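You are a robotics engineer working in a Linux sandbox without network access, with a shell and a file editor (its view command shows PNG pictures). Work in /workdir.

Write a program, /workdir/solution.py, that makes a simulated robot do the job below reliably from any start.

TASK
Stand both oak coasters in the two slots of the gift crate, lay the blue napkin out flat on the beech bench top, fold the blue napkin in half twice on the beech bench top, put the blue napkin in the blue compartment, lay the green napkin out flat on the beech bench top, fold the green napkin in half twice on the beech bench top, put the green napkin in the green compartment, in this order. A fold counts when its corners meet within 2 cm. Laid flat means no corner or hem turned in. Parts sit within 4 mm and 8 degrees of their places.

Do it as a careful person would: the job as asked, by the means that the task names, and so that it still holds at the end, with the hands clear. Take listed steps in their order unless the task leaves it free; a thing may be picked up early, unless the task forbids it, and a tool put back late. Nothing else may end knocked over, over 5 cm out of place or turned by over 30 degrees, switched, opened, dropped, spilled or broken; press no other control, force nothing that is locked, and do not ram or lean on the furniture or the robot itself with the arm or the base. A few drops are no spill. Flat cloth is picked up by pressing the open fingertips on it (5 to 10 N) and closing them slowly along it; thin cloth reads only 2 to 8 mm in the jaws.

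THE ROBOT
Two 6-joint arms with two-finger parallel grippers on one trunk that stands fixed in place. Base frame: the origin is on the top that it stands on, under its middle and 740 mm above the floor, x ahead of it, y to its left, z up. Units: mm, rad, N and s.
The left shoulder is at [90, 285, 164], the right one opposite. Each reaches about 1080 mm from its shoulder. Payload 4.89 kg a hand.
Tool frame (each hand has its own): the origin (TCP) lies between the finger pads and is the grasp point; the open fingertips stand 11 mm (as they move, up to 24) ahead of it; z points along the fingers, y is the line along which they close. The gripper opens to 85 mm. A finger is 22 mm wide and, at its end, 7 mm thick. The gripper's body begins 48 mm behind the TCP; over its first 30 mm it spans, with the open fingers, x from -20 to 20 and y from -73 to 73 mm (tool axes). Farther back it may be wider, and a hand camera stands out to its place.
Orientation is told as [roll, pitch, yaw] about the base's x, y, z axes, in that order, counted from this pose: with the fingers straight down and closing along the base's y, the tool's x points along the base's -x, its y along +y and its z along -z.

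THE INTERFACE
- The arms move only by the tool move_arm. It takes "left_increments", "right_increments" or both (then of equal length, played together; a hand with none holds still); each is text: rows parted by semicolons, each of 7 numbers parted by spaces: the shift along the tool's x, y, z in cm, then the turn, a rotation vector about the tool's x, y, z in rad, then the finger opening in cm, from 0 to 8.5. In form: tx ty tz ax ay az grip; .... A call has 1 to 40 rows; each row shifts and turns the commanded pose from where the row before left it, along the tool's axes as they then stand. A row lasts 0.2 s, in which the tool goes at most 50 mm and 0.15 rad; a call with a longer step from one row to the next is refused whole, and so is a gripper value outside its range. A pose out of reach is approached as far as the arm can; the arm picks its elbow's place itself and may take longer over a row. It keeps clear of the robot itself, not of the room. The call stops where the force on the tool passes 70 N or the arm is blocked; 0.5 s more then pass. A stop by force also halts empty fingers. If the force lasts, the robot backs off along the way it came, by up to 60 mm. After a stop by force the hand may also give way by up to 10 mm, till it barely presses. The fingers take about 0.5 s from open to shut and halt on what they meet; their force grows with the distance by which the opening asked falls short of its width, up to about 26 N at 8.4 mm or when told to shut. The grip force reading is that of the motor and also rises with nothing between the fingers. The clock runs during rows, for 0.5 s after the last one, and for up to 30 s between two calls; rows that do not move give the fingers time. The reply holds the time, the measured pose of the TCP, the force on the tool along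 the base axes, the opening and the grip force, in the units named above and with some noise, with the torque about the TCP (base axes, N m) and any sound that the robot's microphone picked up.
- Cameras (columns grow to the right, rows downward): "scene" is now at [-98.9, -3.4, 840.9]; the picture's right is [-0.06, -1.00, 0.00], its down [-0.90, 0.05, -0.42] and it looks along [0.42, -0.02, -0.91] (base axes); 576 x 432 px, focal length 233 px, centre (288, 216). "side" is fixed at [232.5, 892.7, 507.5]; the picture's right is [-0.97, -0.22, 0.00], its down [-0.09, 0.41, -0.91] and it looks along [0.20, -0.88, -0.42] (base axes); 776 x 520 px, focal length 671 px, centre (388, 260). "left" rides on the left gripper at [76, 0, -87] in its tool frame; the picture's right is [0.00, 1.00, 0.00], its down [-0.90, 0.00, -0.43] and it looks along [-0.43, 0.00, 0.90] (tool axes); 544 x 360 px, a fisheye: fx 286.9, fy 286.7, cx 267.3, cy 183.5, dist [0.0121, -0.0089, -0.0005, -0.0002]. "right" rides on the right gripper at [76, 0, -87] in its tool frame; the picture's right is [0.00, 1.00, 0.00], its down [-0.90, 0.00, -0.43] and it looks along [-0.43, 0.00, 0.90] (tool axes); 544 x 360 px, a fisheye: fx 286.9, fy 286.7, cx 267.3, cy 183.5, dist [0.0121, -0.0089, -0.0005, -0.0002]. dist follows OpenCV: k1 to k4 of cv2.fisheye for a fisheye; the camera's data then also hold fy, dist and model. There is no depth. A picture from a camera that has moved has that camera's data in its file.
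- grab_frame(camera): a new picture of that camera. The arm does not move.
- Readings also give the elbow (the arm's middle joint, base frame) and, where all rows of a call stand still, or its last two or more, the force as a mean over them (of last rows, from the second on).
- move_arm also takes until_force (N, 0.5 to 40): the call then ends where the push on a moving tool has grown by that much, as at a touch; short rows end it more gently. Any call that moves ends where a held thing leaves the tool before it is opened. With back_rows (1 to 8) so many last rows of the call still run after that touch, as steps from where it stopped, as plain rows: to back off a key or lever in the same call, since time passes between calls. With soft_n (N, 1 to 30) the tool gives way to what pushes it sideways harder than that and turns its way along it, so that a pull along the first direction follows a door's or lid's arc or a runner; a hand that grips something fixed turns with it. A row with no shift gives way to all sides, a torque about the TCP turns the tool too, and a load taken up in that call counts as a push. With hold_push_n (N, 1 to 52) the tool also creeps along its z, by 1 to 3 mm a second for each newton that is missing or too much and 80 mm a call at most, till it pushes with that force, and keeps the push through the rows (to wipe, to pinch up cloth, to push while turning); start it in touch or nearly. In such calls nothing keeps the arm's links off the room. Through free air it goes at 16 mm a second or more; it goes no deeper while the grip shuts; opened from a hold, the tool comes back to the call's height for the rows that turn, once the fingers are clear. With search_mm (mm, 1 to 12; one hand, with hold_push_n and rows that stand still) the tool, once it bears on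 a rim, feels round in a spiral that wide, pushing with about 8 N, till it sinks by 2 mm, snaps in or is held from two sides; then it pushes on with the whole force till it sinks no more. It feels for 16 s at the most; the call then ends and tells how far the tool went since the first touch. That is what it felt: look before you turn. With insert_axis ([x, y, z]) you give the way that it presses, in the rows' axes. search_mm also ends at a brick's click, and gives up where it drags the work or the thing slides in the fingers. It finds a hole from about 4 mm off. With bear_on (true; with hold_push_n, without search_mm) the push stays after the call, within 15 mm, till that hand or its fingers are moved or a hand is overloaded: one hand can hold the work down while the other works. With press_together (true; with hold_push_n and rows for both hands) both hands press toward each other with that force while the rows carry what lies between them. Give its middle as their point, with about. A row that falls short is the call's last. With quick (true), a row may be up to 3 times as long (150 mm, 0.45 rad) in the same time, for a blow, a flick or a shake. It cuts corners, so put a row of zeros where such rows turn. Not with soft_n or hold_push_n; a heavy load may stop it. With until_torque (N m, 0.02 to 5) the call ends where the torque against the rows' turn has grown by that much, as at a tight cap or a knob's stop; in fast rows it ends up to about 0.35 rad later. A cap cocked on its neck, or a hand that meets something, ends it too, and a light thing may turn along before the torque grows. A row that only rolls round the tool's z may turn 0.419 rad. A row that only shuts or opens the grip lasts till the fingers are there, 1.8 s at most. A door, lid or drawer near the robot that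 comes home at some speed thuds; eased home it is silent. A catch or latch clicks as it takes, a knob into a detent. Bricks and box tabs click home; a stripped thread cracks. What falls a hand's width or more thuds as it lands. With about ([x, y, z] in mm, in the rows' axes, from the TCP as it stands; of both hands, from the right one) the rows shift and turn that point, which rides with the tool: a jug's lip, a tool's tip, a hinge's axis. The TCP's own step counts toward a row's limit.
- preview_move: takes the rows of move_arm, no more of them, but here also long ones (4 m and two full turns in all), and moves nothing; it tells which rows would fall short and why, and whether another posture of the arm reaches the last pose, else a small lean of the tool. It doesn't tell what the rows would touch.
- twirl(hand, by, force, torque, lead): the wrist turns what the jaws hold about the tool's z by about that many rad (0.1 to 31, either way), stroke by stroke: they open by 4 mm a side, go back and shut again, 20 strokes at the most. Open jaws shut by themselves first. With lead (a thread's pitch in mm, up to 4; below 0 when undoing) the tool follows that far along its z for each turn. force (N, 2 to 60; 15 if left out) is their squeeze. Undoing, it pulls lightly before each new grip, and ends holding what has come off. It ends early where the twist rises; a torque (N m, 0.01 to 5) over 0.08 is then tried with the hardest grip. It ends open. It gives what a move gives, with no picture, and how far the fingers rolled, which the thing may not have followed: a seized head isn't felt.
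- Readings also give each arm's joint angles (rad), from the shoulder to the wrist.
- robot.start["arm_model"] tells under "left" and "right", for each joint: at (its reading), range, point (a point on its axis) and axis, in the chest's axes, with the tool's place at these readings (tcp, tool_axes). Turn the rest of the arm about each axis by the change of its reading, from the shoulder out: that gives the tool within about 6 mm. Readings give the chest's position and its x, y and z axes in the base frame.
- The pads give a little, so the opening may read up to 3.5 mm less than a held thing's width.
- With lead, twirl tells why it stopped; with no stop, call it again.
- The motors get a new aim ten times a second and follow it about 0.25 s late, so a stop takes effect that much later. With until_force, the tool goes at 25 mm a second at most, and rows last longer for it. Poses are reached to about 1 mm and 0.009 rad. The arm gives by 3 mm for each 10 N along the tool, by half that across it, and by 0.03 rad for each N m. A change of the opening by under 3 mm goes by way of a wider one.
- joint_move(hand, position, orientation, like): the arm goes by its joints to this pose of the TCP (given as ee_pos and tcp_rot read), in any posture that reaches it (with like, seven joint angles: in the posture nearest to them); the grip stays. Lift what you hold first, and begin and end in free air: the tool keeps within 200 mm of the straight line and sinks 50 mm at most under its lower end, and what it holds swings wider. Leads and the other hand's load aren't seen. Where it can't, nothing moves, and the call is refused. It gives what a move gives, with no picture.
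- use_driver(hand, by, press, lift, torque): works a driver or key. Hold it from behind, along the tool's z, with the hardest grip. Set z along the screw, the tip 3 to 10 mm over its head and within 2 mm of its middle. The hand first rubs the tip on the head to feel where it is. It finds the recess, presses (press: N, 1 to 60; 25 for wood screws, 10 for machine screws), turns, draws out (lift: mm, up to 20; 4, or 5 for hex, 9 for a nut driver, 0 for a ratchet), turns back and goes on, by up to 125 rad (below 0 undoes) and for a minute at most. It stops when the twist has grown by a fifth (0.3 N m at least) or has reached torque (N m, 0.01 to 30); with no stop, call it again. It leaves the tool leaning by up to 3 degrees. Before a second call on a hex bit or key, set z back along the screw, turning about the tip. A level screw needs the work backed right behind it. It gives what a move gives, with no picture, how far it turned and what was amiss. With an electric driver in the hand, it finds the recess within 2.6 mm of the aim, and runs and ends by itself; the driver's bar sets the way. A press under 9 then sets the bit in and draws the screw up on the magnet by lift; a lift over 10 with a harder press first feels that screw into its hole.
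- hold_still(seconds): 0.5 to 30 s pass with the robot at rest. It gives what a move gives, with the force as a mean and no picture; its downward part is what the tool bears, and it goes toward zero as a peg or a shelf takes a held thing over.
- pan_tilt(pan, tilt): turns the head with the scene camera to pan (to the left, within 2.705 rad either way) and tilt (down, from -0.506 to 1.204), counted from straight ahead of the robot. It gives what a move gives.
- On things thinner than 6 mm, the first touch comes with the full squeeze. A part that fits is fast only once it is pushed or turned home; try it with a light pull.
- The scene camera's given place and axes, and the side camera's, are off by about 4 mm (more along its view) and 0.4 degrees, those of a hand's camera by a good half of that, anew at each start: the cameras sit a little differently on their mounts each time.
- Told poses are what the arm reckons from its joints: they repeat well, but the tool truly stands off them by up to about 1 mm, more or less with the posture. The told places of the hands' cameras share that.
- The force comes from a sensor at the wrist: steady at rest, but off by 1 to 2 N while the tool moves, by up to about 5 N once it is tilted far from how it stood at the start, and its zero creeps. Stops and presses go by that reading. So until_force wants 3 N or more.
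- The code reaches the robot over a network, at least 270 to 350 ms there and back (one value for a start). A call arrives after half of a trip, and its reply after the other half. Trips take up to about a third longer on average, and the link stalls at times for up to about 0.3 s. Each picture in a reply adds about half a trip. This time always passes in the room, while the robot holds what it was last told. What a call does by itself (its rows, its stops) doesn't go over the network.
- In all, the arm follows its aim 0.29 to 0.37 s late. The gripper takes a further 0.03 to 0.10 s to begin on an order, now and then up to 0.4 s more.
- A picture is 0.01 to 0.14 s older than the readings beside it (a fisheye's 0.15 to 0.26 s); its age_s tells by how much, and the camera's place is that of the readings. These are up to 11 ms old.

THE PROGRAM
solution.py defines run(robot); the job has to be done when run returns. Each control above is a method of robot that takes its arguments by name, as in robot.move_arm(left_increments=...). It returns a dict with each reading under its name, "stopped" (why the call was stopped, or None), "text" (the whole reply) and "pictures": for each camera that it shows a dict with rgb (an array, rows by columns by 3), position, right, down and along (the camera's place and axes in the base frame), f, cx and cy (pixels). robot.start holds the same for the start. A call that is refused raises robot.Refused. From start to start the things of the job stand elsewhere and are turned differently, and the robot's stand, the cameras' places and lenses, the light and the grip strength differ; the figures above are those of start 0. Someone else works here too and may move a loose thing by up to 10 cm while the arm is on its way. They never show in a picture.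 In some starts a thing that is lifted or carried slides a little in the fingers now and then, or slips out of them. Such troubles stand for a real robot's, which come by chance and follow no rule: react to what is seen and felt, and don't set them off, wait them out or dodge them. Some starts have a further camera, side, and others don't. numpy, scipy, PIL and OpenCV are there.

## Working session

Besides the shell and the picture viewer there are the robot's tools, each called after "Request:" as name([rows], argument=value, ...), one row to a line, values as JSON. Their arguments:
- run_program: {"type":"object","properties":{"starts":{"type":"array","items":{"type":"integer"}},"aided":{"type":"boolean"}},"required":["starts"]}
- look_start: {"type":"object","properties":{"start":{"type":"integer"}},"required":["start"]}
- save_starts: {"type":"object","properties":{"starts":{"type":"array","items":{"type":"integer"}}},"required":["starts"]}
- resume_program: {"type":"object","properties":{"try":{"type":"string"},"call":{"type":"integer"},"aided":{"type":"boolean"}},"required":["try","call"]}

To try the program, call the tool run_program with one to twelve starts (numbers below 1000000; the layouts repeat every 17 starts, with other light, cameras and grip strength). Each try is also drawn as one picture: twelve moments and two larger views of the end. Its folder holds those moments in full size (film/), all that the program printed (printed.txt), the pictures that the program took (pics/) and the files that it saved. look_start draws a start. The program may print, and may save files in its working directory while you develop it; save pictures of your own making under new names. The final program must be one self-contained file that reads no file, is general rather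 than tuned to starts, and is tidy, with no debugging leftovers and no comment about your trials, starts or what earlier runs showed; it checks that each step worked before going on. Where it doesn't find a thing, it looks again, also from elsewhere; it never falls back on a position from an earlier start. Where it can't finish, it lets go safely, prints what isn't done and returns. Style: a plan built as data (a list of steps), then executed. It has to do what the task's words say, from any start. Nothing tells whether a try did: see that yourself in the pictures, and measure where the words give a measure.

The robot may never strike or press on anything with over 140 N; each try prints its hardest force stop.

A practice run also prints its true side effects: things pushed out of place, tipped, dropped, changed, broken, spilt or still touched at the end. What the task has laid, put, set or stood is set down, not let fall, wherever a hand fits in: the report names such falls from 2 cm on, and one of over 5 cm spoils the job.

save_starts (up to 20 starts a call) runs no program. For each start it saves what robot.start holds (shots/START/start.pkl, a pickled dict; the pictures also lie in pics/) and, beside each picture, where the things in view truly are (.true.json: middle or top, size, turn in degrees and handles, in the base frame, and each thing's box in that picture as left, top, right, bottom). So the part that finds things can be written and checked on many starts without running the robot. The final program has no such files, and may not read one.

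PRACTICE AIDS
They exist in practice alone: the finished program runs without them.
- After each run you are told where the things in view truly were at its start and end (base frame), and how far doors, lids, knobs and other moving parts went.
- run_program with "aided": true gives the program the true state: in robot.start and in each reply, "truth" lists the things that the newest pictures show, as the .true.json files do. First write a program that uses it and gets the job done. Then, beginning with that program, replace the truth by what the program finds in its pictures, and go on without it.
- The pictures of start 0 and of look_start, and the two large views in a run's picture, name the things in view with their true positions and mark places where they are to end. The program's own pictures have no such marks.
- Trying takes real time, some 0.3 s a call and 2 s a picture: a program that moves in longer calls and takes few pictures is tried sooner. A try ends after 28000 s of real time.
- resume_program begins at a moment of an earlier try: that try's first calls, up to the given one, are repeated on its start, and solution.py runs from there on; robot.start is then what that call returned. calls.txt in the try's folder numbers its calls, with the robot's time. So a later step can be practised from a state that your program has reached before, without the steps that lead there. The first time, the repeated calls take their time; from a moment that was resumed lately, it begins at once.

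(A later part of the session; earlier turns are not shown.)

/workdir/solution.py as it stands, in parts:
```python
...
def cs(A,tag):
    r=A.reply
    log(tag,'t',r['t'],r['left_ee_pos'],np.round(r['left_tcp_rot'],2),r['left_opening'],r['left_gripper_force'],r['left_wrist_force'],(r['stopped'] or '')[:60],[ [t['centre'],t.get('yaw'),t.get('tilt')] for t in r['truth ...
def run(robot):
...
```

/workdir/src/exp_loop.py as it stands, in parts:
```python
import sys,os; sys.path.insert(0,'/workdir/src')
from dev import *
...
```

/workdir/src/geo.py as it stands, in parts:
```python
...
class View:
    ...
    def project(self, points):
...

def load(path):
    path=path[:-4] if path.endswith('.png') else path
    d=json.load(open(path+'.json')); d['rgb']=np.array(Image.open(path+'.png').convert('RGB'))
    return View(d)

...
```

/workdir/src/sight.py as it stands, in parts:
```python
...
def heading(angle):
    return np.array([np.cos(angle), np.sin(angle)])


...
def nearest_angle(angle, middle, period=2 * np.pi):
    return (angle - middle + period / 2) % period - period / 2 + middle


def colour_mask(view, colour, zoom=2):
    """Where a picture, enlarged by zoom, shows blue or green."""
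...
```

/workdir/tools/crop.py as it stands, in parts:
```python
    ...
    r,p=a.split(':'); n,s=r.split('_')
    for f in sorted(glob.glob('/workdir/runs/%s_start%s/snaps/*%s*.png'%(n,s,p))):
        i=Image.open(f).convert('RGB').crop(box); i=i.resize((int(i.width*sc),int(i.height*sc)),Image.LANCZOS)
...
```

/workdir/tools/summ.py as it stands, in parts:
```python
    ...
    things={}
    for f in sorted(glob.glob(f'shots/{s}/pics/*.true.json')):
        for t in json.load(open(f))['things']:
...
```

```bash
cd /workdir; cat > src/rigid.py <<'EOF'
from sight import *

CRATE = np.array([90.0, 198.0])  # half its length and width
RIM_TOP, FLOOR_TOP = 36.0, 6.0
SLOT_Y, COMPARTMENT_Y = 12.25, {"green": 108.0, "blue": -108.0}
COASTER, HOLDER_FLOOR = 90.0, 8.0


class Place:
    """A middle and a turn on the bench; score tells how well a picture bore it out."""

    def __init__(self, middle, yaw, score=0.0):
        self.middle, self.yaw, self.score = np.array(middle, float), float(yaw), score
        self.axes = np.array([heading(yaw), heading(yaw + np.pi / 2)])

    def at(self, points):
        return self.middle + np.asarray(points, float) @ self.axes

    def local(self, points):
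        return (np.asarray(points, float) - self.middle) @ self.axes.T


def mirrored(*boxes):
    """Boxes (x, y, length, width, weight) together with their mirror images in both axes."""
    return list({(sx * x, sy * y, *rest) for x, y, *rest in boxes for sx in (1, -1) for sy in (1, -1)})


def draw_pattern(boxes, half, cell):
    """The sum of weighted boxes as an array that is centred on the origin."""
    marks = [np.arange(-n, n + 1) * cell for n in np.ceil(np.array(half) / cell)]
    pattern = 0.0
    for x, y, length, width, weight in boxes:
        cover = [np.clip((size / 2 - np.abs(m - mid)) / cell + 0.5, 0, 1)
                 for m, mid, size in zip(marks, (x, y), (length, width))]
        pattern = pattern + np.outer(*cover)[..., None] * np.atleast_1d(weight) * cell ** 2
    return pattern.astype(np.float32)


def peak(values, index):
    """The place of a maximum between samples."""
    if not 0 < index < len(values) - 1:
        return float(index)
    before, top, after = values[index - 1:index + 2]
    return index + 0.5 * (before - after) / min(before - 2 * top + after, -1e-9)


def match(view, image, boxes, z, guess, reach, turns, cell):
    """The place near a guess at which a pattern of boxes at height z fits an image best."""
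    half = np.max([(abs(x) + length / 2, abs(y) + width / 2) for x, y, length, width, _ in boxes], axis=0)
    pattern = draw_pattern(boxes, half, cell)
    steps = np.ceil(np.broadcast_to(reach, 2) / cell)
    marks = [np.arange(-n, n + 1) * cell for n in np.ceil(half / cell) + steps]
    grid = np.stack(np.meshgrid(*marks, indexing="ij"), -1)
    found = []
    for turn in turns:
        frame = Place(guess.middle, guess.yaw + turn)
        scores = cv2.matchTemplate(view.sample(image, frame.at(grid), z), pattern, cv2.TM_CCORR)
        i, j = np.unravel_index(scores.argmax(), scores.shape)
        shift = (np.array([peak(scores[:, j], i), peak(scores[i], j)]) - steps) * cell
        found.append(Place(frame.at(shift), frame.yaw, float(scores[i, j])))
    scores = np.array([place.score for place in found])
    best = found[scores.argmax()]
    return Place(best.middle, guess.yaw + np.interp(peak(scores, scores.argmax()), range(len(turns)), turns), best.score)


def log_colours(view):
    """Brightness, redness and blueness as logarithms, counted from those of the bench."""
    r, g, b = cv2.split(np.log(cv2.GaussianBlur(view.rgb.astype(np.float32), (0, 0), 0.6) + 4))
    colours = np.dstack([g, r - g, b - g])
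    wood = colours[(r - b > 0.35) & (r - b < 1.0) & (r - g > 0.1) & (r - g < 0.36) & (g > np.percentile(g, 40))]
    return colours - np.median(wood if len(wood) > 500 else colours.reshape(-1, 3), axis=0)


FLOOR_PATTERN = [box for colour, own in (("green", np.array([1, 0])), ("blue", np.array([0, 1]))) for box in (
    (0, COMPARTMENT_Y[colour], 150, 150, own / 150 ** 2), (0, COMPARTMENT_Y[colour], 220, 216, -own / 220 ** 2 / 2))]
BLOCK_PATTERN = mirrored((65.5, SLOT_Y, 37, 11.7, 1 / 1200), (65.5, SLOT_Y, 47, 21.7, -1 / 2830),
                         (87, 110, 6, 160, -1 / 4800), (87, 110, 14, 160, 1 / 11200))
EDGE_PATTERN = [(0, 0, 88, 10, 1.6 / 880), (0, 0, 100, 22, -0.6 / 880)]


def spot_crate(view, guess, reach, turns):
    """The crate's rough place, by the colours of its two compartments."""
    floors = np.dstack([colour_mask(view, colour, zoom=1) for colour in ("green", "blue")]).astype(np.float32)
    return match(view, floors, FLOOR_PATTERN, (RIM_TOP + FLOOR_TOP) / 2, guess, reach, turns, 5.0)


def measure_crate(view, guess):
    """The crate's exact place, by the pale blocks at the ends of its slots and by its dark rim."""
    brightness = np.clip(log_colours(view)[..., 0], -0.9, 0.0)
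    rough = match(view, brightness, BLOCK_PATTERN, RIM_TOP, guess, (25, 11), np.radians(np.arange(-9, 9.1, 1.5)), 1.5)
    return match(view, brightness, BLOCK_PATTERN, RIM_TOP, rough, 3, np.radians(np.arange(-1.2, 1.3, 0.4)), 0.5)


def edge_likeness(view):
    """How much each pixel looks like the dark edge of a coaster."""
    offs = (log_colours(view) - [-0.87, 0.17, -0.03]) / [0.4, 0.075, 0.22]
    return np.exp(-0.5 * (offs ** 2).sum(-1)).astype(np.float32)


def find_edge(view, likeness, z, guess, reach, turns):
    """The top edge of an upright coaster."""
    rough = match(view, likeness, EDGE_PATTERN, z, guess, reach, turns, 2.5)
    return match(view, likeness, EDGE_PATTERN, z, rough, 6, np.radians(np.arange(-6, 6.1, 1.5)), 0.8)
EOF
python3 - <<'EOF'
s=open('/workdir/src/geo.py').read()
s=s.replace('''def load(path):''','''    def sample(self, image, points, z):
        """An image's values at points of the level z; zero where the camera does not see them."""
        pixels = self.project(np.dstack([points, np.full(points.shape[:2], z)])).astype(np.float32)
        return cv2.remap(image, pixels, None, cv2.INTER_LINEAR)

def load(path):''').replace("-1e-3))\n\n    def sample","-1e-3))\n\n    def sample")
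open('/workdir/src/geo.py','w').write(s)
EOF
cat > tools/rigidtest.py <<'EOF'
import sys,json,glob,time; sys.path.insert(0,'/workdir/src')
from rigid import *
np.set_printoptions(precision=1,suppress=True,linewidth=200)
def truth(f):
    return json.load(open(f[:-4]+'.true.json'))['things'] if 'shots' in f else json.load(open(f[:-4]+'.json'))['truth']
def err(p,t): return '%5.1f %5.1f %4.1f s%.2f |'%(*(p.middle-t['centre'][:2]),np.degrees(nearest_angle(p.yaw-np.radians(t['yaw']),0,np.pi)),p.score)
if 'scene' in sys.argv:
  for f in sorted(glob.glob('/workdir/shots/*/pics/000_scene.png')):
    v=load(f); t=[x for x in truth(f) if 'crate' in x['name']][0]; t0=time.time()
    p=spot_crate(v,Place([400,0],0),400,np.radians(np.arange(0,360,6)))
    print(err(p,t),'%.2f'%p.yaw,end=' ')
  print(time.time()-t0)
if 'crate' in sys.argv:
  for d in sorted(glob.glob('/workdir/runs/016*')):
    for f in sorted(glob.glob(d+'/snaps/*')):
        if not f.endswith('png') or not any(k in f for k in('crate','over','placed')): continue
        v=load(f); t=[x for x in truth(f) if 'crate' in x['name']][0]; t0=time.time()
        p0=spot_crate(v,Place(np.array(t['centre'][:2])+[40,-50],0.1),130,np.radians(np.arange(-30,31,5)))
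        p=measure_crate(v,p0)
        print(err(p,t),end='')
    print(' rough',err(p0,t),'%.1f'%(time.time()-t0))
if 'edge' in sys.argv:
  for d in sorted(glob.glob('/workdir/runs/016*')):
    for f in sorted(glob.glob(d+'/snaps/*')):
        if not f.endswith('png') or not any(k in f for k in('high','close')): continue
        v=load(f); T=[x for x in truth(f) if x['name']=='oak coaster']; t0=time.time()
        L=edge_likeness(v)
        cy=[x for x in truth(f.replace(f.split('/')[-1],'001_all_scene.png')) if 'crate' in x['name']][0]['centre'][1]
        if 'high' in f: p=find_edge(v,L,98,Place([500,cy+450],0),220,np.radians(np.arange(-90,90,6)))
        else:
            t=min([x for x in T if x['centre'][1]>cy+200],key=lambda t:t['centre'][1]); p=find_edge(v,L,98,Place(t['centre'][:2],np.radians(t['yaw'])),20,np.radians(np.arange(-18,19,6)))
        t=min(T,key=lambda t:np.linalg.norm(p.middle-t['centre'][:2]))
        print(err(p,t),end='')
    print('%.1f'%(time.time()-t0))
EOF
python3 tools/rigidtest.py scene crate edge
```

```text
  1.4  -0.1  0.0 s1.41 | 0.00  -4.6   8.1  0.0 s1.39 | 0.00   1.8  11.6  0.0 s1.40 | 0.00   2.9   0.9  0.0 s1.38 | 0.00  -7.5   7.4  0.0 s1.34 | 0.00  -1.0  -1.3  0.0 s1.41 | 0.00 -12.6   3.2  0.0 s1.36 | 0.00   3.3  -1.0  0.0 s1.36 | 0.00  -7.9   8.3  0.0 s1.40 | 0.00 -10.8   7.6  0.0 s1.35 | 0.00   0.5   0.0  0.0 s1.38 | 0.00  -7.3   5.2  0.0 s1.37 | 0.00  -9.3  -6.2  0.0 s1.35 | 0.00   6.0   9.0  0.0 s1.40 | 0.00 -10.5   4.6  0.0 s1.31 | 0.00   0.3   2.7  0.0 s1.43 | 0.00   8.5  -5.6  0.0 s1.40 | 0.00 0.5505239963531494
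 -4.0   0.1 -0.2 s0.72 |  1.8   1.3 -0.2 s0.76 |  2.4   1.2 -0.6 s0.45 |  1.9   1.7 -0.0 s0.67 |  2.1   1.5  0.0 s0.40 |  1.9   1.1 -0.2 s0.55 | rough  -1.3   2.4 -0.0 s1.45 | 0.4
  2.5   0.1  0.2 s0.83 |  3.1   1.7  0.2 s0.90 |  3.5   1.7  0.2 s0.55 |  3.5   1.8  0.3 s0.79 |  3.4   2.4  0.4 s0.51 |  3.3   1.7  0.2 s0.65 | rough   0.7   2.8  0.3 s1.41 | 0.4
 -0.3   3.1  0.0 s0.75 |  0.4   2.4 -0.2 s0.79 |  0.1   1.7 -0.4 s0.45 |  0.7   2.7 -0.0 s0.72 |  0.4   3.3  0.2 s0.48 |  0.9   2.3 -0.1 s0.60 | rough  -1.8   7.1  0.0 s1.36 | 0.3
  1.2   0.9 -0.1 s0.82 | -2.7  -1.5 -0.2 s0.92 | -2.9  -2.0 -0.2 s0.53 | -2.7  -1.8 -0.1 s0.80 | -2.7  -1.0  0.1 s0.55 | -2.9  -1.6 -0.1 s0.67 | rough  -5.9   2.3 -0.1 s1.40 | 0.4
  2.5  -0.6 -0.3 s0.81 | -1.9  -2.8 -0.4 s0.86 | -1.7  -3.1 -0.5 s0.51 | -1.9  -2.4 -0.3 s0.77 | -1.6  -2.3 -0.1 s0.52 | -1.5  -2.5 -0.4 s0.61 | rough  -5.1  -1.6 -0.2 s1.42 | 0.4
  0.8  -0.6  0.3 s0.77 | -1.5   0.4  0.4 s0.80 | -1.3   0.6  0.3 s0.48 | -1.0   0.6  0.5 s0.70 | -0.7   0.6  0.3 s0.44 | -0.8   0.7  0.5 s0.68 | rough  -3.2   2.3  0.3 s1.43 | 0.4
 -0.0   3.3 -0.2 s0.85 |  1.9  -1.5 -0.3 s0.92 | rough  -0.9   2.1 -0.0 s1.40 | 0.4
  1.8   3.9  0.1 s0.83 |  0.1  -5.9  0.0 s0.91 |  0.1  -5.3  0.2 s0.50 |  0.0  -5.7  0.1 s0.82 |  0.1  -5.8  0.1 s0.57 |  0.1  -6.2  0.1 s0.65 | rough  -2.0  -3.0 -0.6 s1.37 | 0.4
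  1.6  -0.4 -0.2 s0.64 |  1.2   2.1 -0.3 s0.59 |  1.4   0.2 -0.2 s0.60 | -2.6   0.8 -0.5 s0.51 |0.0
  1.0   0.0  0.1 s0.66 | -2.3   1.2  0.1 s0.59 |  1.3   0.7  0.1 s0.62 | -0.4   1.7  0.4 s0.58 |0.0
 -2.1   1.7 -0.2 s0.58 | -2.7   2.5 -0.5 s0.50 | -1.7   0.4  0.2 s0.56 | -2.4   1.3 -0.0 s0.58 |0.0
 -5.2  -1.1  0.8 s0.37 | -8.3   0.0  0.0 s0.35 | -4.9  -1.4  0.7 s0.32 | -8.7   0.2  0.1 s0.34 |0.0
 -0.7  -2.6  0.0 s0.70 | -3.4  -3.3  0.2 s0.63 | -1.0  -2.4  0.0 s0.67 | -3.8  -2.2 -0.3 s0.63 |0.0
 -2.8   0.3  0.1 s0.66 | -4.8  -1.0  0.2 s0.59 | -3.0  -0.0 -0.1 s0.68 | -4.6  -1.7 -0.0 s0.66 |0.0
  2.1  -2.8  0.5 s0.66 | -2.4  -1.2  1.0 s0.44 |0.0
 -1.0  -7.0  0.6 s0.56 | -5.3  -2.9 -0.0 s0.63 | -1.5  -6.9  0.6 s0.49 | -5.8  -3.0  0.2 s0.55 |0.0
```

```bash
cd /workdir; ls; wc -l src/*
```

```text
pics
runs
shots
solution.py
src
start0
tools
view
      0 src/__pycache__
    445 src/cloth.py
     57 src/dev.py
     49 src/exp_011.txt
     18 src/exp_015.txt
     45 src/exp_016.txt
     60 src/exp_hang.py
     34 src/exp_loop.py
     62 src/geo.py
     38 src/kin.py
    103 src/motion.py
    321 src/old_cloth_007.txt
    103 src/rigid.py
    187 src/sight.py
   1522 total
```

```bash
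cd /workdir; cat src/geo.py src/motion.py src/dev.py
```

```text
import numpy as np, cv2, json
from PIL import Image
from scipy.spatial.transform import Rotation

class View:
    """A picture with its camera's place and lens."""

    def __init__(self, picture):
        self.rgb = np.ascontiguousarray(picture["rgb"])
        self.pos = np.array(picture["position"], float)
        axes = np.array([picture["right"], picture["down"], picture["along"]], float)
        u, _, vt = np.linalg.svd(axes)
        self.axes = u @ vt
        self.f = np.array([picture["f"], picture.get("fy", picture["f"])], float)
        self.c = np.array([picture["cx"], picture["cy"]], float)
        self.dist = np.array(picture["dist"], float) if picture.get("model") == "fisheye" else None

    def bend(self, theta):
        t2, k = theta * theta, self.dist
        return theta * (1 + t2 * (k[0] + t2 * (k[1] + t2 * (k[2] + t2 * k[3]))))

    def project(self, points):
        q = (np.asarray(points, float) - self.pos) @ self.axes.T
        if self.dist is None:
            xy = q[..., :2] / np.maximum(q[..., 2:], 1e-3)
        else:
            r = np.maximum(np.linalg.norm(q[..., :2], axis=-1, keepdims=True), 1e-9)
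            xy = q[..., :2] / r * self.bend(np.minimum(np.arctan2(r, q[..., 2:]), 1.5))
        return xy * self.f + self.c

    def rays(self, pixels):
        xy = (np.asarray(pixels, float) - self.c) / self.f
        if self.dist is None:
            d = np.concatenate([xy, np.ones_like(xy[..., :1])], -1)
        else:
            r = np.maximum(np.linalg.norm(xy, axis=-1, keepdims=True), 1e-9)
            theta = r.copy()
            for _ in range(6):
                theta += r - self.bend(theta)
            d = np.concatenate([xy / r * np.sin(theta), np.cos(theta)], -1)
        d = d @ self.axes
        return d / np.linalg.norm(d, axis=-1, keepdims=True)

    def on_level(self, pixels, z):
        d = self.rays(pixels)
        return self.pos + d * ((z - self.pos[2]) / np.minimum(d[..., 2:], -1e-3))

    def sample(self, image, points, z):
        """An image's values at points of the level z; zero where the camera does not see them."""
        pixels = self.project(np.dstack([points, np.full(points.shape[:2], z)])).astype(np.float32)
        return cv2.remap(image, pixels, None, cv2.INTER_LINEAR)

def load(path):
    path=path[:-4] if path.endswith('.png') else path
    d=json.load(open(path+'.json')); d['rgb']=np.array(Image.open(path+'.png').convert('RGB'))
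    return View(d)

def ortho(v,x0,x1,y0,y1,z,res=1.0,img=None):
    xs=np.arange(x1,x0,-res); ys=np.arange(y1,y0,-res)
    X,Y=np.meshgrid(xs,ys,indexing='ij')
    p=v.project(np.stack([X,Y,np.full_like(X,z)],-1)).astype(np.float32)
    return cv2.remap(v.rgb if img is None else img,p[...,0],p[...,1],cv2.INTER_LINEAR)
import numpy as np
from scipy.spatial.transform import Rotation

HANDS = ("left", "right")
FINGERS_DOWN = np.diag([-1.0, 1.0, -1.0])
UP = np.array([0.0, 0.0, 1.0])


def turned(yaw=0.0, pitch=0.0, roll=0.0):
    """Tool axes for an orientation as the robot tells it."""
    return Rotation.from_euler("xyz", [roll, pitch, yaw]).as_matrix() @ FINGERS_DOWN


def turn_between(a, b):
    return Rotation.from_matrix(a.T @ b).as_rotvec()


class Pose:
    """A tool pose in the base frame with a finger opening in mm."""

    def __init__(self, pos, axes, grip):
        self.pos, self.axes, self.grip = np.array(pos, float), axes, float(grip)

    def but(self, pos=None, axes=None, grip=None, by=None, z=None):
        new = Pose(self.pos if pos is None else pos, self.axes if axes is None else axes,
                   self.grip if grip is None else grip)
        if by is not None:
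            new.pos += by
        if z is not None:
            new.pos[2] = z
        return new

    def toward(self, other, part):
        turn = Rotation.from_rotvec(turn_between(self.axes, other.axes) * part).as_matrix()
        return Pose(self.pos + (other.pos - self.pos) * part, self.axes @ turn,
                    self.grip + (other.grip - self.grip) * part)


class Arms:
    """Both arms, moved by absolute poses."""

    def __init__(self, robot):
        self.robot = robot
        self.reply = robot.start
        self.aim = {hand: self.measured(hand) for hand in HANDS}

    def measured(self, hand):
        roll, pitch, yaw = self.reply[hand + "_tcp_rot"]
        return Pose(self.reply[hand + "_ee_pos"], turned(yaw, pitch, roll), min(self.opening(hand), 85.0))

    def opening(self, hand):
        return self.reply[hand + "_opening"]

    def force(self, hand):
        return np.array(self.reply[hand + "_wrist_force"], float)

    @staticmethod
    def rows_text(start, poses):
        rows = []
        for pose in poses:
            shift = start.axes.T @ (pose.pos - start.pos) / 10
            values = [*shift, *turn_between(start.axes, pose.axes), np.clip(pose.grip / 10, 0, 8.5)]
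            rows.append(" ".join(f"{v:.5f}" for v in values))
            start = pose
        return ";".join(rows)

    def play(self, tracks, **options):
        """Sends one pose a row for each hand named; gives the reason of a stop, if any."""
        count = len(next(iter(tracks.values())))
        for first in range(0, count, 40):
            part = {hand: track[first:first + 40] for hand, track in tracks.items()}
            texts = {hand + "_increments": self.rows_text(self.aim[hand], part[hand]) for hand in part}
            self.reply = self.robot.move_arm(**texts, **options)
            for hand in part:
                self.aim[hand], now = part[hand][-1], self.measured(hand)
                astray = (np.linalg.norm(now.pos - self.aim[hand].pos) > 8
                          or np.linalg.norm(turn_between(now.axes, self.aim[hand].axes)) > 0.05)
                if self.reply["stopped"] or astray or "hold_push_n" in options:
                    self.aim[hand] = now.but(grip=self.aim[hand].grip)
            if self.reply["stopped"]:
                return self.reply["stopped"]
        return None

    def move(self, *legs, step=45.0, turn=0.14, grip_step=85.0, **options):
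        """Goes through legs, each a dict of hand: pose, in rows of at most step mm."""
        hands = [hand for hand in HANDS if any(hand in leg for leg in legs)]
        tracks = {hand: [] for hand in hands}
        last = dict(self.aim)
        for leg in legs:
            goal = {hand: leg.get(hand, last[hand]) for hand in hands}
            count = max(int(np.ceil(max(np.linalg.norm(goal[h].pos - last[h].pos) / step,
                                        np.linalg.norm(turn_between(last[h].axes, goal[h].axes)) / turn,
                                        abs(goal[h].grip - last[h].grip) / grip_step, 1e-6))) for h in hands)
            for hand in hands:
                tracks[hand] += [last[hand].toward(goal[hand], (i + 1) / count) for i in range(count)]
            last.update(goal)
        return self.play(tracks, **options)

    def go(self, hand, *poses, **options):
        return self.move(*[{hand: pose} for pose in poses], **options)

    def rest(self, seconds):
        self.reply = self.robot.hold_still(seconds=seconds)
import sys,time,json,pickle
import numpy as np
from geo import *
from motion import *
np.set_printoptions(precision=1,suppress=True,linewidth=200)
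def thing(reply,name):
    return [t for t in reply.get('truth',[]) if t['name']==name]
def nap(reply,name):
    t=thing(reply,name+' napkin')
    return t[0] if t else None
def show(A,tag,name='blue'):
    r=A.reply; t=nap(r,name)
    print(tag,'t',r['t'],'L',r['left_ee_pos'],r['left_opening'],r['left_wrist_force'],'R',r['right_ee_pos'],r['right_opening'],r['right_wrist_force'],r['stopped'])
    if t: print('     ',t['own_corners'],t['lies_open'],t['top_z'])
def grab(A,cam):
    q=A.robot.grab_frame(camera=cam)
    A.last_grab=q
    return View(q['pictures'][cam])
import os
T0=time.time()
def log(*a):
    with open('log.txt','a') as f: print('[%4.0f]'%(time.time()-T0),*a,file=f)
def start_no(): return int(os.getcwd().split('start')[-1].split('_')[0])
def show(A,tag,name='blue',hands=HANDS):
    r=A.reply; t=nap(r,name)
    s=' '.join('%s %s o%.1f f%s'%(h[0].upper(),r[h+'_ee_pos'],r[h+'_opening'],r[h+'_wrist_force']) for h in hands)
    log(tag,'t',r['t'],s,(r['stopped'] or '')[:70], '\n         %s %s %s'%(np.array(t['own_corners']).astype(int).tolist(),t['lies_open'],t['top_z']) if t else '')
NS=[0]
def snap(A,cam,tag):
    q=A.robot.grab_frame(camera=cam)
    NS[0]+=1
    os.makedirs('snaps',exist_ok=True)
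    base='snaps/%03d_%s_%s'%(NS[0],tag,cam)
    p=q['pictures'][cam]
    Image.fromarray(p['rgb']).save(base+'.png')
    d={k:(v.tolist() if hasattr(v,'tolist') else v) for k,v in p.items() if k!='rgb'}
    d['truth']=q.get('truth'); d['reply']={k:v for k,v in A.reply.items() if k not in('pictures','truth','text','arm_model')}
    json.dump(d,open(base+'.json','w'))
    return View(p)
def tip_ahead(g): return 11+np.sqrt(56.8**2-(g/2-5.4)**2)-43.0
def cloth_mask(rgb,name):
    f=cv2.GaussianBlur(rgb,(0,0),0.7).astype(float)+1
    r,g,b=f[...,0],f[...,1],f[...,2]
    if name=='blue': return (b>r*1.15)&(b>g*1.05)&(b>25)
    return (g>r*1.05)&(g>b*1.15)&(g>25)
def sil(v,name,near,z=3):
    m=ortho(v,0,720,-700,700,z,1.0,(cloth_mask(v.rgb,name)*255).astype(np.uint8))>127
    n,lab,st,ce=cv2.connectedComponentsWithStats(m.astype(np.uint8))
    best=None
    for i in range(1,n):
        if st[i,4]<1500: continue
        c=np.array([720-ce[i][1],700-ce[i][0]]); d=np.linalg.norm(c-near[:2])
        if best is None or d<best[0]: best=(d,i)
    r,c=np.nonzero(lab==best[1])
    return np.stack([720-r,700-c],1).astype(float)
def wrap(a,mid=0.0,per=np.pi): return (a-mid+per/2)%per-per/2+mid
def run_no(): return int(os.path.basename(os.getcwd()).split('_')[0])
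```

```bash
cd /workdir; cat src/sight.py src/rigid.py
```

```text
import cv2
import numpy as np
from scipy import ndimage
from geo import *
from motion import *

SIDE = 250.0


def unit(v):
    return v / max(np.linalg.norm(v), 1e-9)


def heading(angle):
    return np.array([np.cos(angle), np.sin(angle)])


def bearing(v):
    return float(np.arctan2(v[1], v[0]))


def cross(a, b):
    return a[..., 0] * b[..., 1] - a[..., 1] * b[..., 0]


def nearest_angle(angle, middle, period=2 * np.pi):
    return (angle - middle + period / 2) % period - period / 2 + middle


def colour_mask(view, colour, zoom=2):
    """Where a picture, enlarged by zoom, shows blue or green."""
    smooth = cv2.GaussianBlur(view.rgb.astype(np.float32), (0, 0), 0.7)
    r, g, b = cv2.split(cv2.resize(smooth, None, fx=zoom, fy=zoom, interpolation=cv2.INTER_LINEAR))
    if colour == "blue":
        mask = (b > 1.1 * r + 4) & (b > 1.03 * g + 2)
    else:
        mask = (g > r + 2) & (g > 1.12 * b + 3)
    return cv2.morphologyEx(mask.astype(np.uint8), cv2.MORPH_OPEN, np.ones((3, 3), np.uint8))


class Corner:
    """A convex corner of an outline: its tip, the way inward, its angle and how far it is from a crisp one."""

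    def __init__(self, index, tip, inward, angle, flaw):
        self.index, self.tip, self.inward, self.angle, self.flaw = index, tip, inward, angle, flaw

    def doubt(self):
        return abs(np.degrees(self.angle) - 88) / 12 + self.flaw / 2.5


class Outline:
    """The edge of a cloth on the bench, counter-clockwise in steps of 2 mm."""

    def __init__(self, points):
        if cross(points, np.roll(points, -1, 0)).sum() < 0:
            points = points[::-1]
        ring = np.vstack([points, points[:1]])
        for _ in range(2):
            ring[:-1] = (np.roll(ring[:-1], 1, 0) + ring[:-1] + np.roll(ring[:-1], -1, 0)) / 3
            ring[-1] = ring[0]
        way = np.r_[0, np.cumsum(np.linalg.norm(np.diff(ring, axis=0), axis=1))]
        marks = np.arange(0, way[-1], 2.0)
        self.points = np.stack([np.interp(marks, way, ring[:, k]) for k in range(2)], 1)
        moments = cv2.moments(self.points.astype(np.float32))
        self.area = moments["m00"]
        self.middle = np.array([moments["m10"], moments["m01"]]) / max(self.area, 1e-9)

    def stretch(self, first, last):
        count = len(self.points)
        return self.points[(first + np.arange((last - first) % count + 1)) % count]

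    def depth(self, point):
        """How far a point lies inside (negative: outside)."""
        return cv2.pointPolygonTest(self.points.astype(np.float32), (float(point[0]), float(point[1])), True)

    def box(self):
        """The corners of the smallest rectangle round it, counter-clockwise."""
        corners = cv2.boxPoints(cv2.minAreaRect(self.points.astype(np.float32))).astype(float)
        return corners if cross(corners[1] - corners[0], corners[2] - corners[1]) > 0 else corners[::-1]

    def quad(self):
        """The corners, counter-clockwise, where lines through its four sides meet."""
        corners = self.box()
        for _ in range(2):
            lines = []
            for a, b in zip(corners, np.roll(corners, -1, 0)):
                length = np.linalg.norm(b - a)
                along, off = (self.points - a) @ unit(b - a) / length, cross(unit(b - a), self.points - a)
                side = (along > 0.14) & (along < 0.86) & (off < 35)
                if side.sum() < 8:
                    return corners
                lines.append(fit_line(self.points[side])[:2])
            corners = np.array([meeting(*lines[k - 1], *lines[k]) for k in range(4)])
        return corners

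    def corners(self, reach=16):
        p, count = self.points, len(self.points)
        back, on = np.roll(p, 9, 0) - p, np.roll(p, -9, 0) - p
        angles = np.arctan2(cross(on, back), (on * back).sum(1)) % (2 * np.pi)
        found = []
        for i in np.nonzero(angles < np.radians(145))[0]:
            if angles[i] > angles[np.arange(i - 8, i + 9) % count].min():
                continue
            arms = [fit_line(self.stretch(i - reach, i - 3)[::-1]), fit_line(self.stretch(i + 3, i + reach))]
            (a, u, rough_a), (b, v, rough_b) = arms
            if abs(cross(u, v)) < 0.2:
                continue
            meet = meeting(a, u, b, v)
            blunt = np.linalg.norm(self.stretch(i - 4, i + 4) - meet, axis=1).min()
            found.append(Corner(i, meet if blunt < 6 else p[i], unit(u + v), np.arccos(np.clip(u @ v, -1, 1)),
                                max(blunt - 2, 0) + 2 * (rough_a + rough_b)))
        return found

    def hems(self):
        """Pairs of corners that a whole straight hem joins, the surest first."""
        corners, pairs = self.corners(), []
        for a in corners:
            for b in corners:
                length = np.linalg.norm(b.tip - a.tip)
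                if a is b or not SIDE - 30 < length < SIDE + 15:
                    continue
                along = (b.tip - a.tip) / length
                bow = np.abs(cross(along, self.stretch(a.index, b.index) - a.tip)).max()
                doubt = a.doubt() + b.doubt() + bow / 8 + abs(length - SIDE) / 10
                pairs.append((doubt, a, b))
        return sorted(pairs, key=lambda pair: pair[0])


def meeting(a, u, b, v):
    """Where the line through a along u meets that through b along v."""
    return a + u * cross(b - a, v) / (cross(u, v) or 1e-9)


def side_lengths(corners):
    return np.linalg.norm(np.roll(corners, -1, 0) - corners, axis=1)


def fit_line(points):
    """A point on the best line, its direction from first to last point, and the scatter about it."""
    middle = points.mean(0)
    _, spread, axes = np.linalg.svd(points - middle, full_matrices=False)
    return middle, axes[0] * np.sign(axes[0] @ (points[-1] - points[0]) + 1e-9), spread[1] / np.sqrt(len(points))


def patches(view, colour, z, smallest=2500):
    """Outlines of all patches of a colour, taken to lie at height z."""
    contours, _ = cv2.findContours(colour_mask(view, colour), cv2.RETR_EXTERNAL, cv2.CHAIN_APPROX_NONE)
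    found = []
    for contour in contours:
        if len(contour) > 40:
            points = view.on_level((contour[:, 0] - 0.5) / 2, z)[:, :2]
            if np.abs(points).max() < 1200:
                found.append(Outline(points))
    return [outline for outline in found if outline.area > smallest]


def silhouette(view, backdrop, colour):
    """Where a hanging napkin may be: its colour, or, as grazing light bleaches it, a change from the backdrop."""
    rows, columns = np.indices(view.rgb.shape[:2])
    source = backdrop.project(view.pos + 1500 * view.rays(np.stack([columns, rows], -1))).astype(np.float32)
    before = cv2.remap(backdrop.rgb, source, None, cv2.INTER_LINEAR, borderMode=cv2.BORDER_REPLICATE)
    before, now = (np.log(cv2.GaussianBlur(rgb.astype(np.float32), (0, 0), 0.7) + 12) for rgb in (before, view.rgb))
    coloured = colour_mask(view, colour, zoom=1) > 0
    now -= np.median((now - before)[~coloured & (before.max(-1) < np.log(250))], axis=0)
    near = np.ones((3, 3), np.uint8)
    change = np.maximum(cv2.erode(before, near) - now, now - cv2.dilate(before, near)).max(-1)
    changed = (change > 0.16) & (ndimage.distance_transform_edt(~coloured) < 45)
    mask = cv2.morphologyEx((changed | coloured).astype(np.uint8), cv2.MORPH_CLOSE, np.ones((5, 7), np.uint8))
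    return cv2.dilate(mask, np.ones((3, 9), np.uint8))


def carve(shots, cell=3.0):
    """The body that all silhouettes allow, from the hold and in axes that turn with the holding hand."""
    span, drops = np.arange(-135, 136, cell), np.arange(90, 360, cell)
    grid = np.stack(np.meshgrid(span, span, -drops, indexing="ij"), -1)
    points = grid.reshape(-1, 3)
    left, misses = np.arange(len(points)), np.zeros(len(points), int)
    for view, mask, hold, yaw in shots:
        spin = Rotation.from_euler("z", yaw).as_matrix()
        pixels = np.round(view.project(hold + points[left] @ spin.T)).astype(int)
        pixels = np.clip(pixels, 0, np.array(mask.shape[::-1]) - 1)
        misses[left] += mask[pixels[:, 1], pixels[:, 0]] == 0
        left = left[misses[left] < 1]
    labels, count = ndimage.label((misses < 1).reshape(grid.shape[:3]), np.ones((3, 3, 3)))
    if count == 0:
        return points[:0]
    return points[labels.ravel() == 1 + np.bincount(labels.ravel())[1:].argmax()]
from sight import *

CRATE = np.array([90.0, 198.0])  # half its length and width
RIM_TOP, FLOOR_TOP = 36.0, 6.0
SLOT_Y, COMPARTMENT_Y = 12.25, {"green": 108.0, "blue": -108.0}
COASTER, HOLDER_FLOOR = 90.0, 8.0


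class Place:
    """A middle and a turn on the bench; score tells how well a picture bore it out."""

    def __init__(self, middle, yaw, score=0.0):
        self.middle, self.yaw, self.score = np.array(middle, float), float(yaw), score
        self.axes = np.array([heading(yaw), heading(yaw + np.pi / 2)])

    def at(self, points):
        return self.middle + np.asarray(points, float) @ self.axes

    def local(self, points):
        return (np.asarray(points, float) - self.middle) @ self.axes.T


def mirrored(*boxes):
    """Boxes (x, y, length, width, weight) together with their mirror images in both axes."""
    return list({(sx * x, sy * y, *rest) for x, y, *rest in boxes for sx in (1, -1) for sy in (1, -1)})


def draw_pattern(boxes, half, cell):
    """The sum of weighted boxes as an array that is centred on the origin."""
    marks = [np.arange(-n, n + 1) * cell for n in np.ceil(np.array(half) / cell)]
    pattern = 0.0
    for x, y, length, width, weight in boxes:
        cover = [np.clip((size / 2 - np.abs(m - mid)) / cell + 0.5, 0, 1)
                 for m, mid, size in zip(marks, (x, y), (length, width))]
        pattern = pattern + np.outer(*cover)[..., None] * np.atleast_1d(weight) * cell ** 2
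    return pattern.astype(np.float32)


def peak(values, index):
    """The place of a maximum between samples."""
    if not 0 < index < len(values) - 1:
        return float(index)
    before, top, after = values[index - 1:index + 2]
    return index + 0.5 * (before - after) / min(before - 2 * top + after, -1e-9)


def match(view, image, boxes, z, guess, reach, turns, cell):
    """The place near a guess at which a pattern of boxes at height z fits an image best."""
    half = np.max([(abs(x) + length / 2, abs(y) + width / 2) for x, y, length, width, _ in boxes], axis=0)
    pattern = draw_pattern(boxes, half, cell)
    steps = np.ceil(np.broadcast_to(reach, 2) / cell)
    marks = [np.arange(-n, n + 1) * cell for n in np.ceil(half / cell) + steps]
    grid = np.stack(np.meshgrid(*marks, indexing="ij"), -1)
    found = []
    for turn in turns:
        frame = Place(guess.middle, guess.yaw + turn)
        scores = cv2.matchTemplate(view.sample(image, frame.at(grid), z), pattern, cv2.TM_CCORR)
        i, j = np.unravel_index(scores.argmax(), scores.shape)
        shift = (np.array([peak(scores[:, j], i), peak(scores[i], j)]) - steps) * cell
        found.append(Place(frame.at(shift), frame.yaw, float(scores[i, j])))
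    scores = np.array([place.score for place in found])
    best = found[scores.argmax()]
    return Place(best.middle, guess.yaw + np.interp(peak(scores, scores.argmax()), range(len(turns)), turns), best.score)


def log_colours(view):
    """Brightness, redness and blueness as logarithms, counted from those of the bench."""
    r, g, b = cv2.split(np.log(cv2.GaussianBlur(view.rgb.astype(np.float32), (0, 0), 0.6) + 4))
    colours = np.dstack([g, r - g, b - g])
    wood = colours[(r - b > 0.35) & (r - b < 1.0) & (r - g > 0.1) & (r - g < 0.36) & (g > np.percentile(g, 40))]
    return colours - np.median(wood if len(wood) > 500 else colours.reshape(-1, 3), axis=0)


FLOOR_PATTERN = [box for colour, own in (("green", np.array([1, 0])), ("blue", np.array([0, 1]))) for box in (
    (0, COMPARTMENT_Y[colour], 150, 150, own / 150 ** 2), (0, COMPARTMENT_Y[colour], 220, 216, -own / 220 ** 2 / 2))]
BLOCK_PATTERN = mirrored((65.5, SLOT_Y, 37, 11.7, 1 / 1200), (65.5, SLOT_Y, 47, 21.7, -1 / 2830),
                         (87, 110, 6, 160, -1 / 4800), (87, 110, 14, 160, 1 / 11200))
EDGE_PATTERN = [(0, 0, 88, 10, 1.6 / 880), (0, 0, 100, 22, -0.6 / 880)]


def spot_crate(view, guess, reach, turns):
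    """The crate's rough place, by the colours of its two compartments."""
    floors = np.dstack([colour_mask(view, colour, zoom=1) for colour in ("green", "blue")]).astype(np.float32)
    return match(view, floors, FLOOR_PATTERN, (RIM_TOP + FLOOR_TOP) / 2, guess, reach, turns, 5.0)


def measure_crate(view, guess):
    """The crate's exact place, by the pale blocks at the ends of its slots and by its dark rim."""
    brightness = np.clip(log_colours(view)[..., 0], -0.9, 0.0)
    rough = match(view, brightness, BLOCK_PATTERN, RIM_TOP, guess, (25, 11), np.radians(np.arange(-9, 9.1, 1.5)), 1.5)
    return match(view, brightness, BLOCK_PATTERN, RIM_TOP, rough, 3, np.radians(np.arange(-1.2, 1.3, 0.4)), 0.5)


def edge_likeness(view):
    """How much each pixel looks like the dark edge of a coaster."""
    offs = (log_colours(view) - [-0.87, 0.17, -0.03]) / [0.4, 0.075, 0.22]
    return np.exp(-0.5 * (offs ** 2).sum(-1)).astype(np.float32)


def find_edge(view, likeness, z, guess, reach, turns):
    """The top edge of an upright coaster."""
    rough = match(view, likeness, EDGE_PATTERN, z, guess, reach, turns, 2.5)
    return match(view, likeness, EDGE_PATTERN, z, rough, 6, np.radians(np.arange(-6, 6.1, 1.5)), 0.8)
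```

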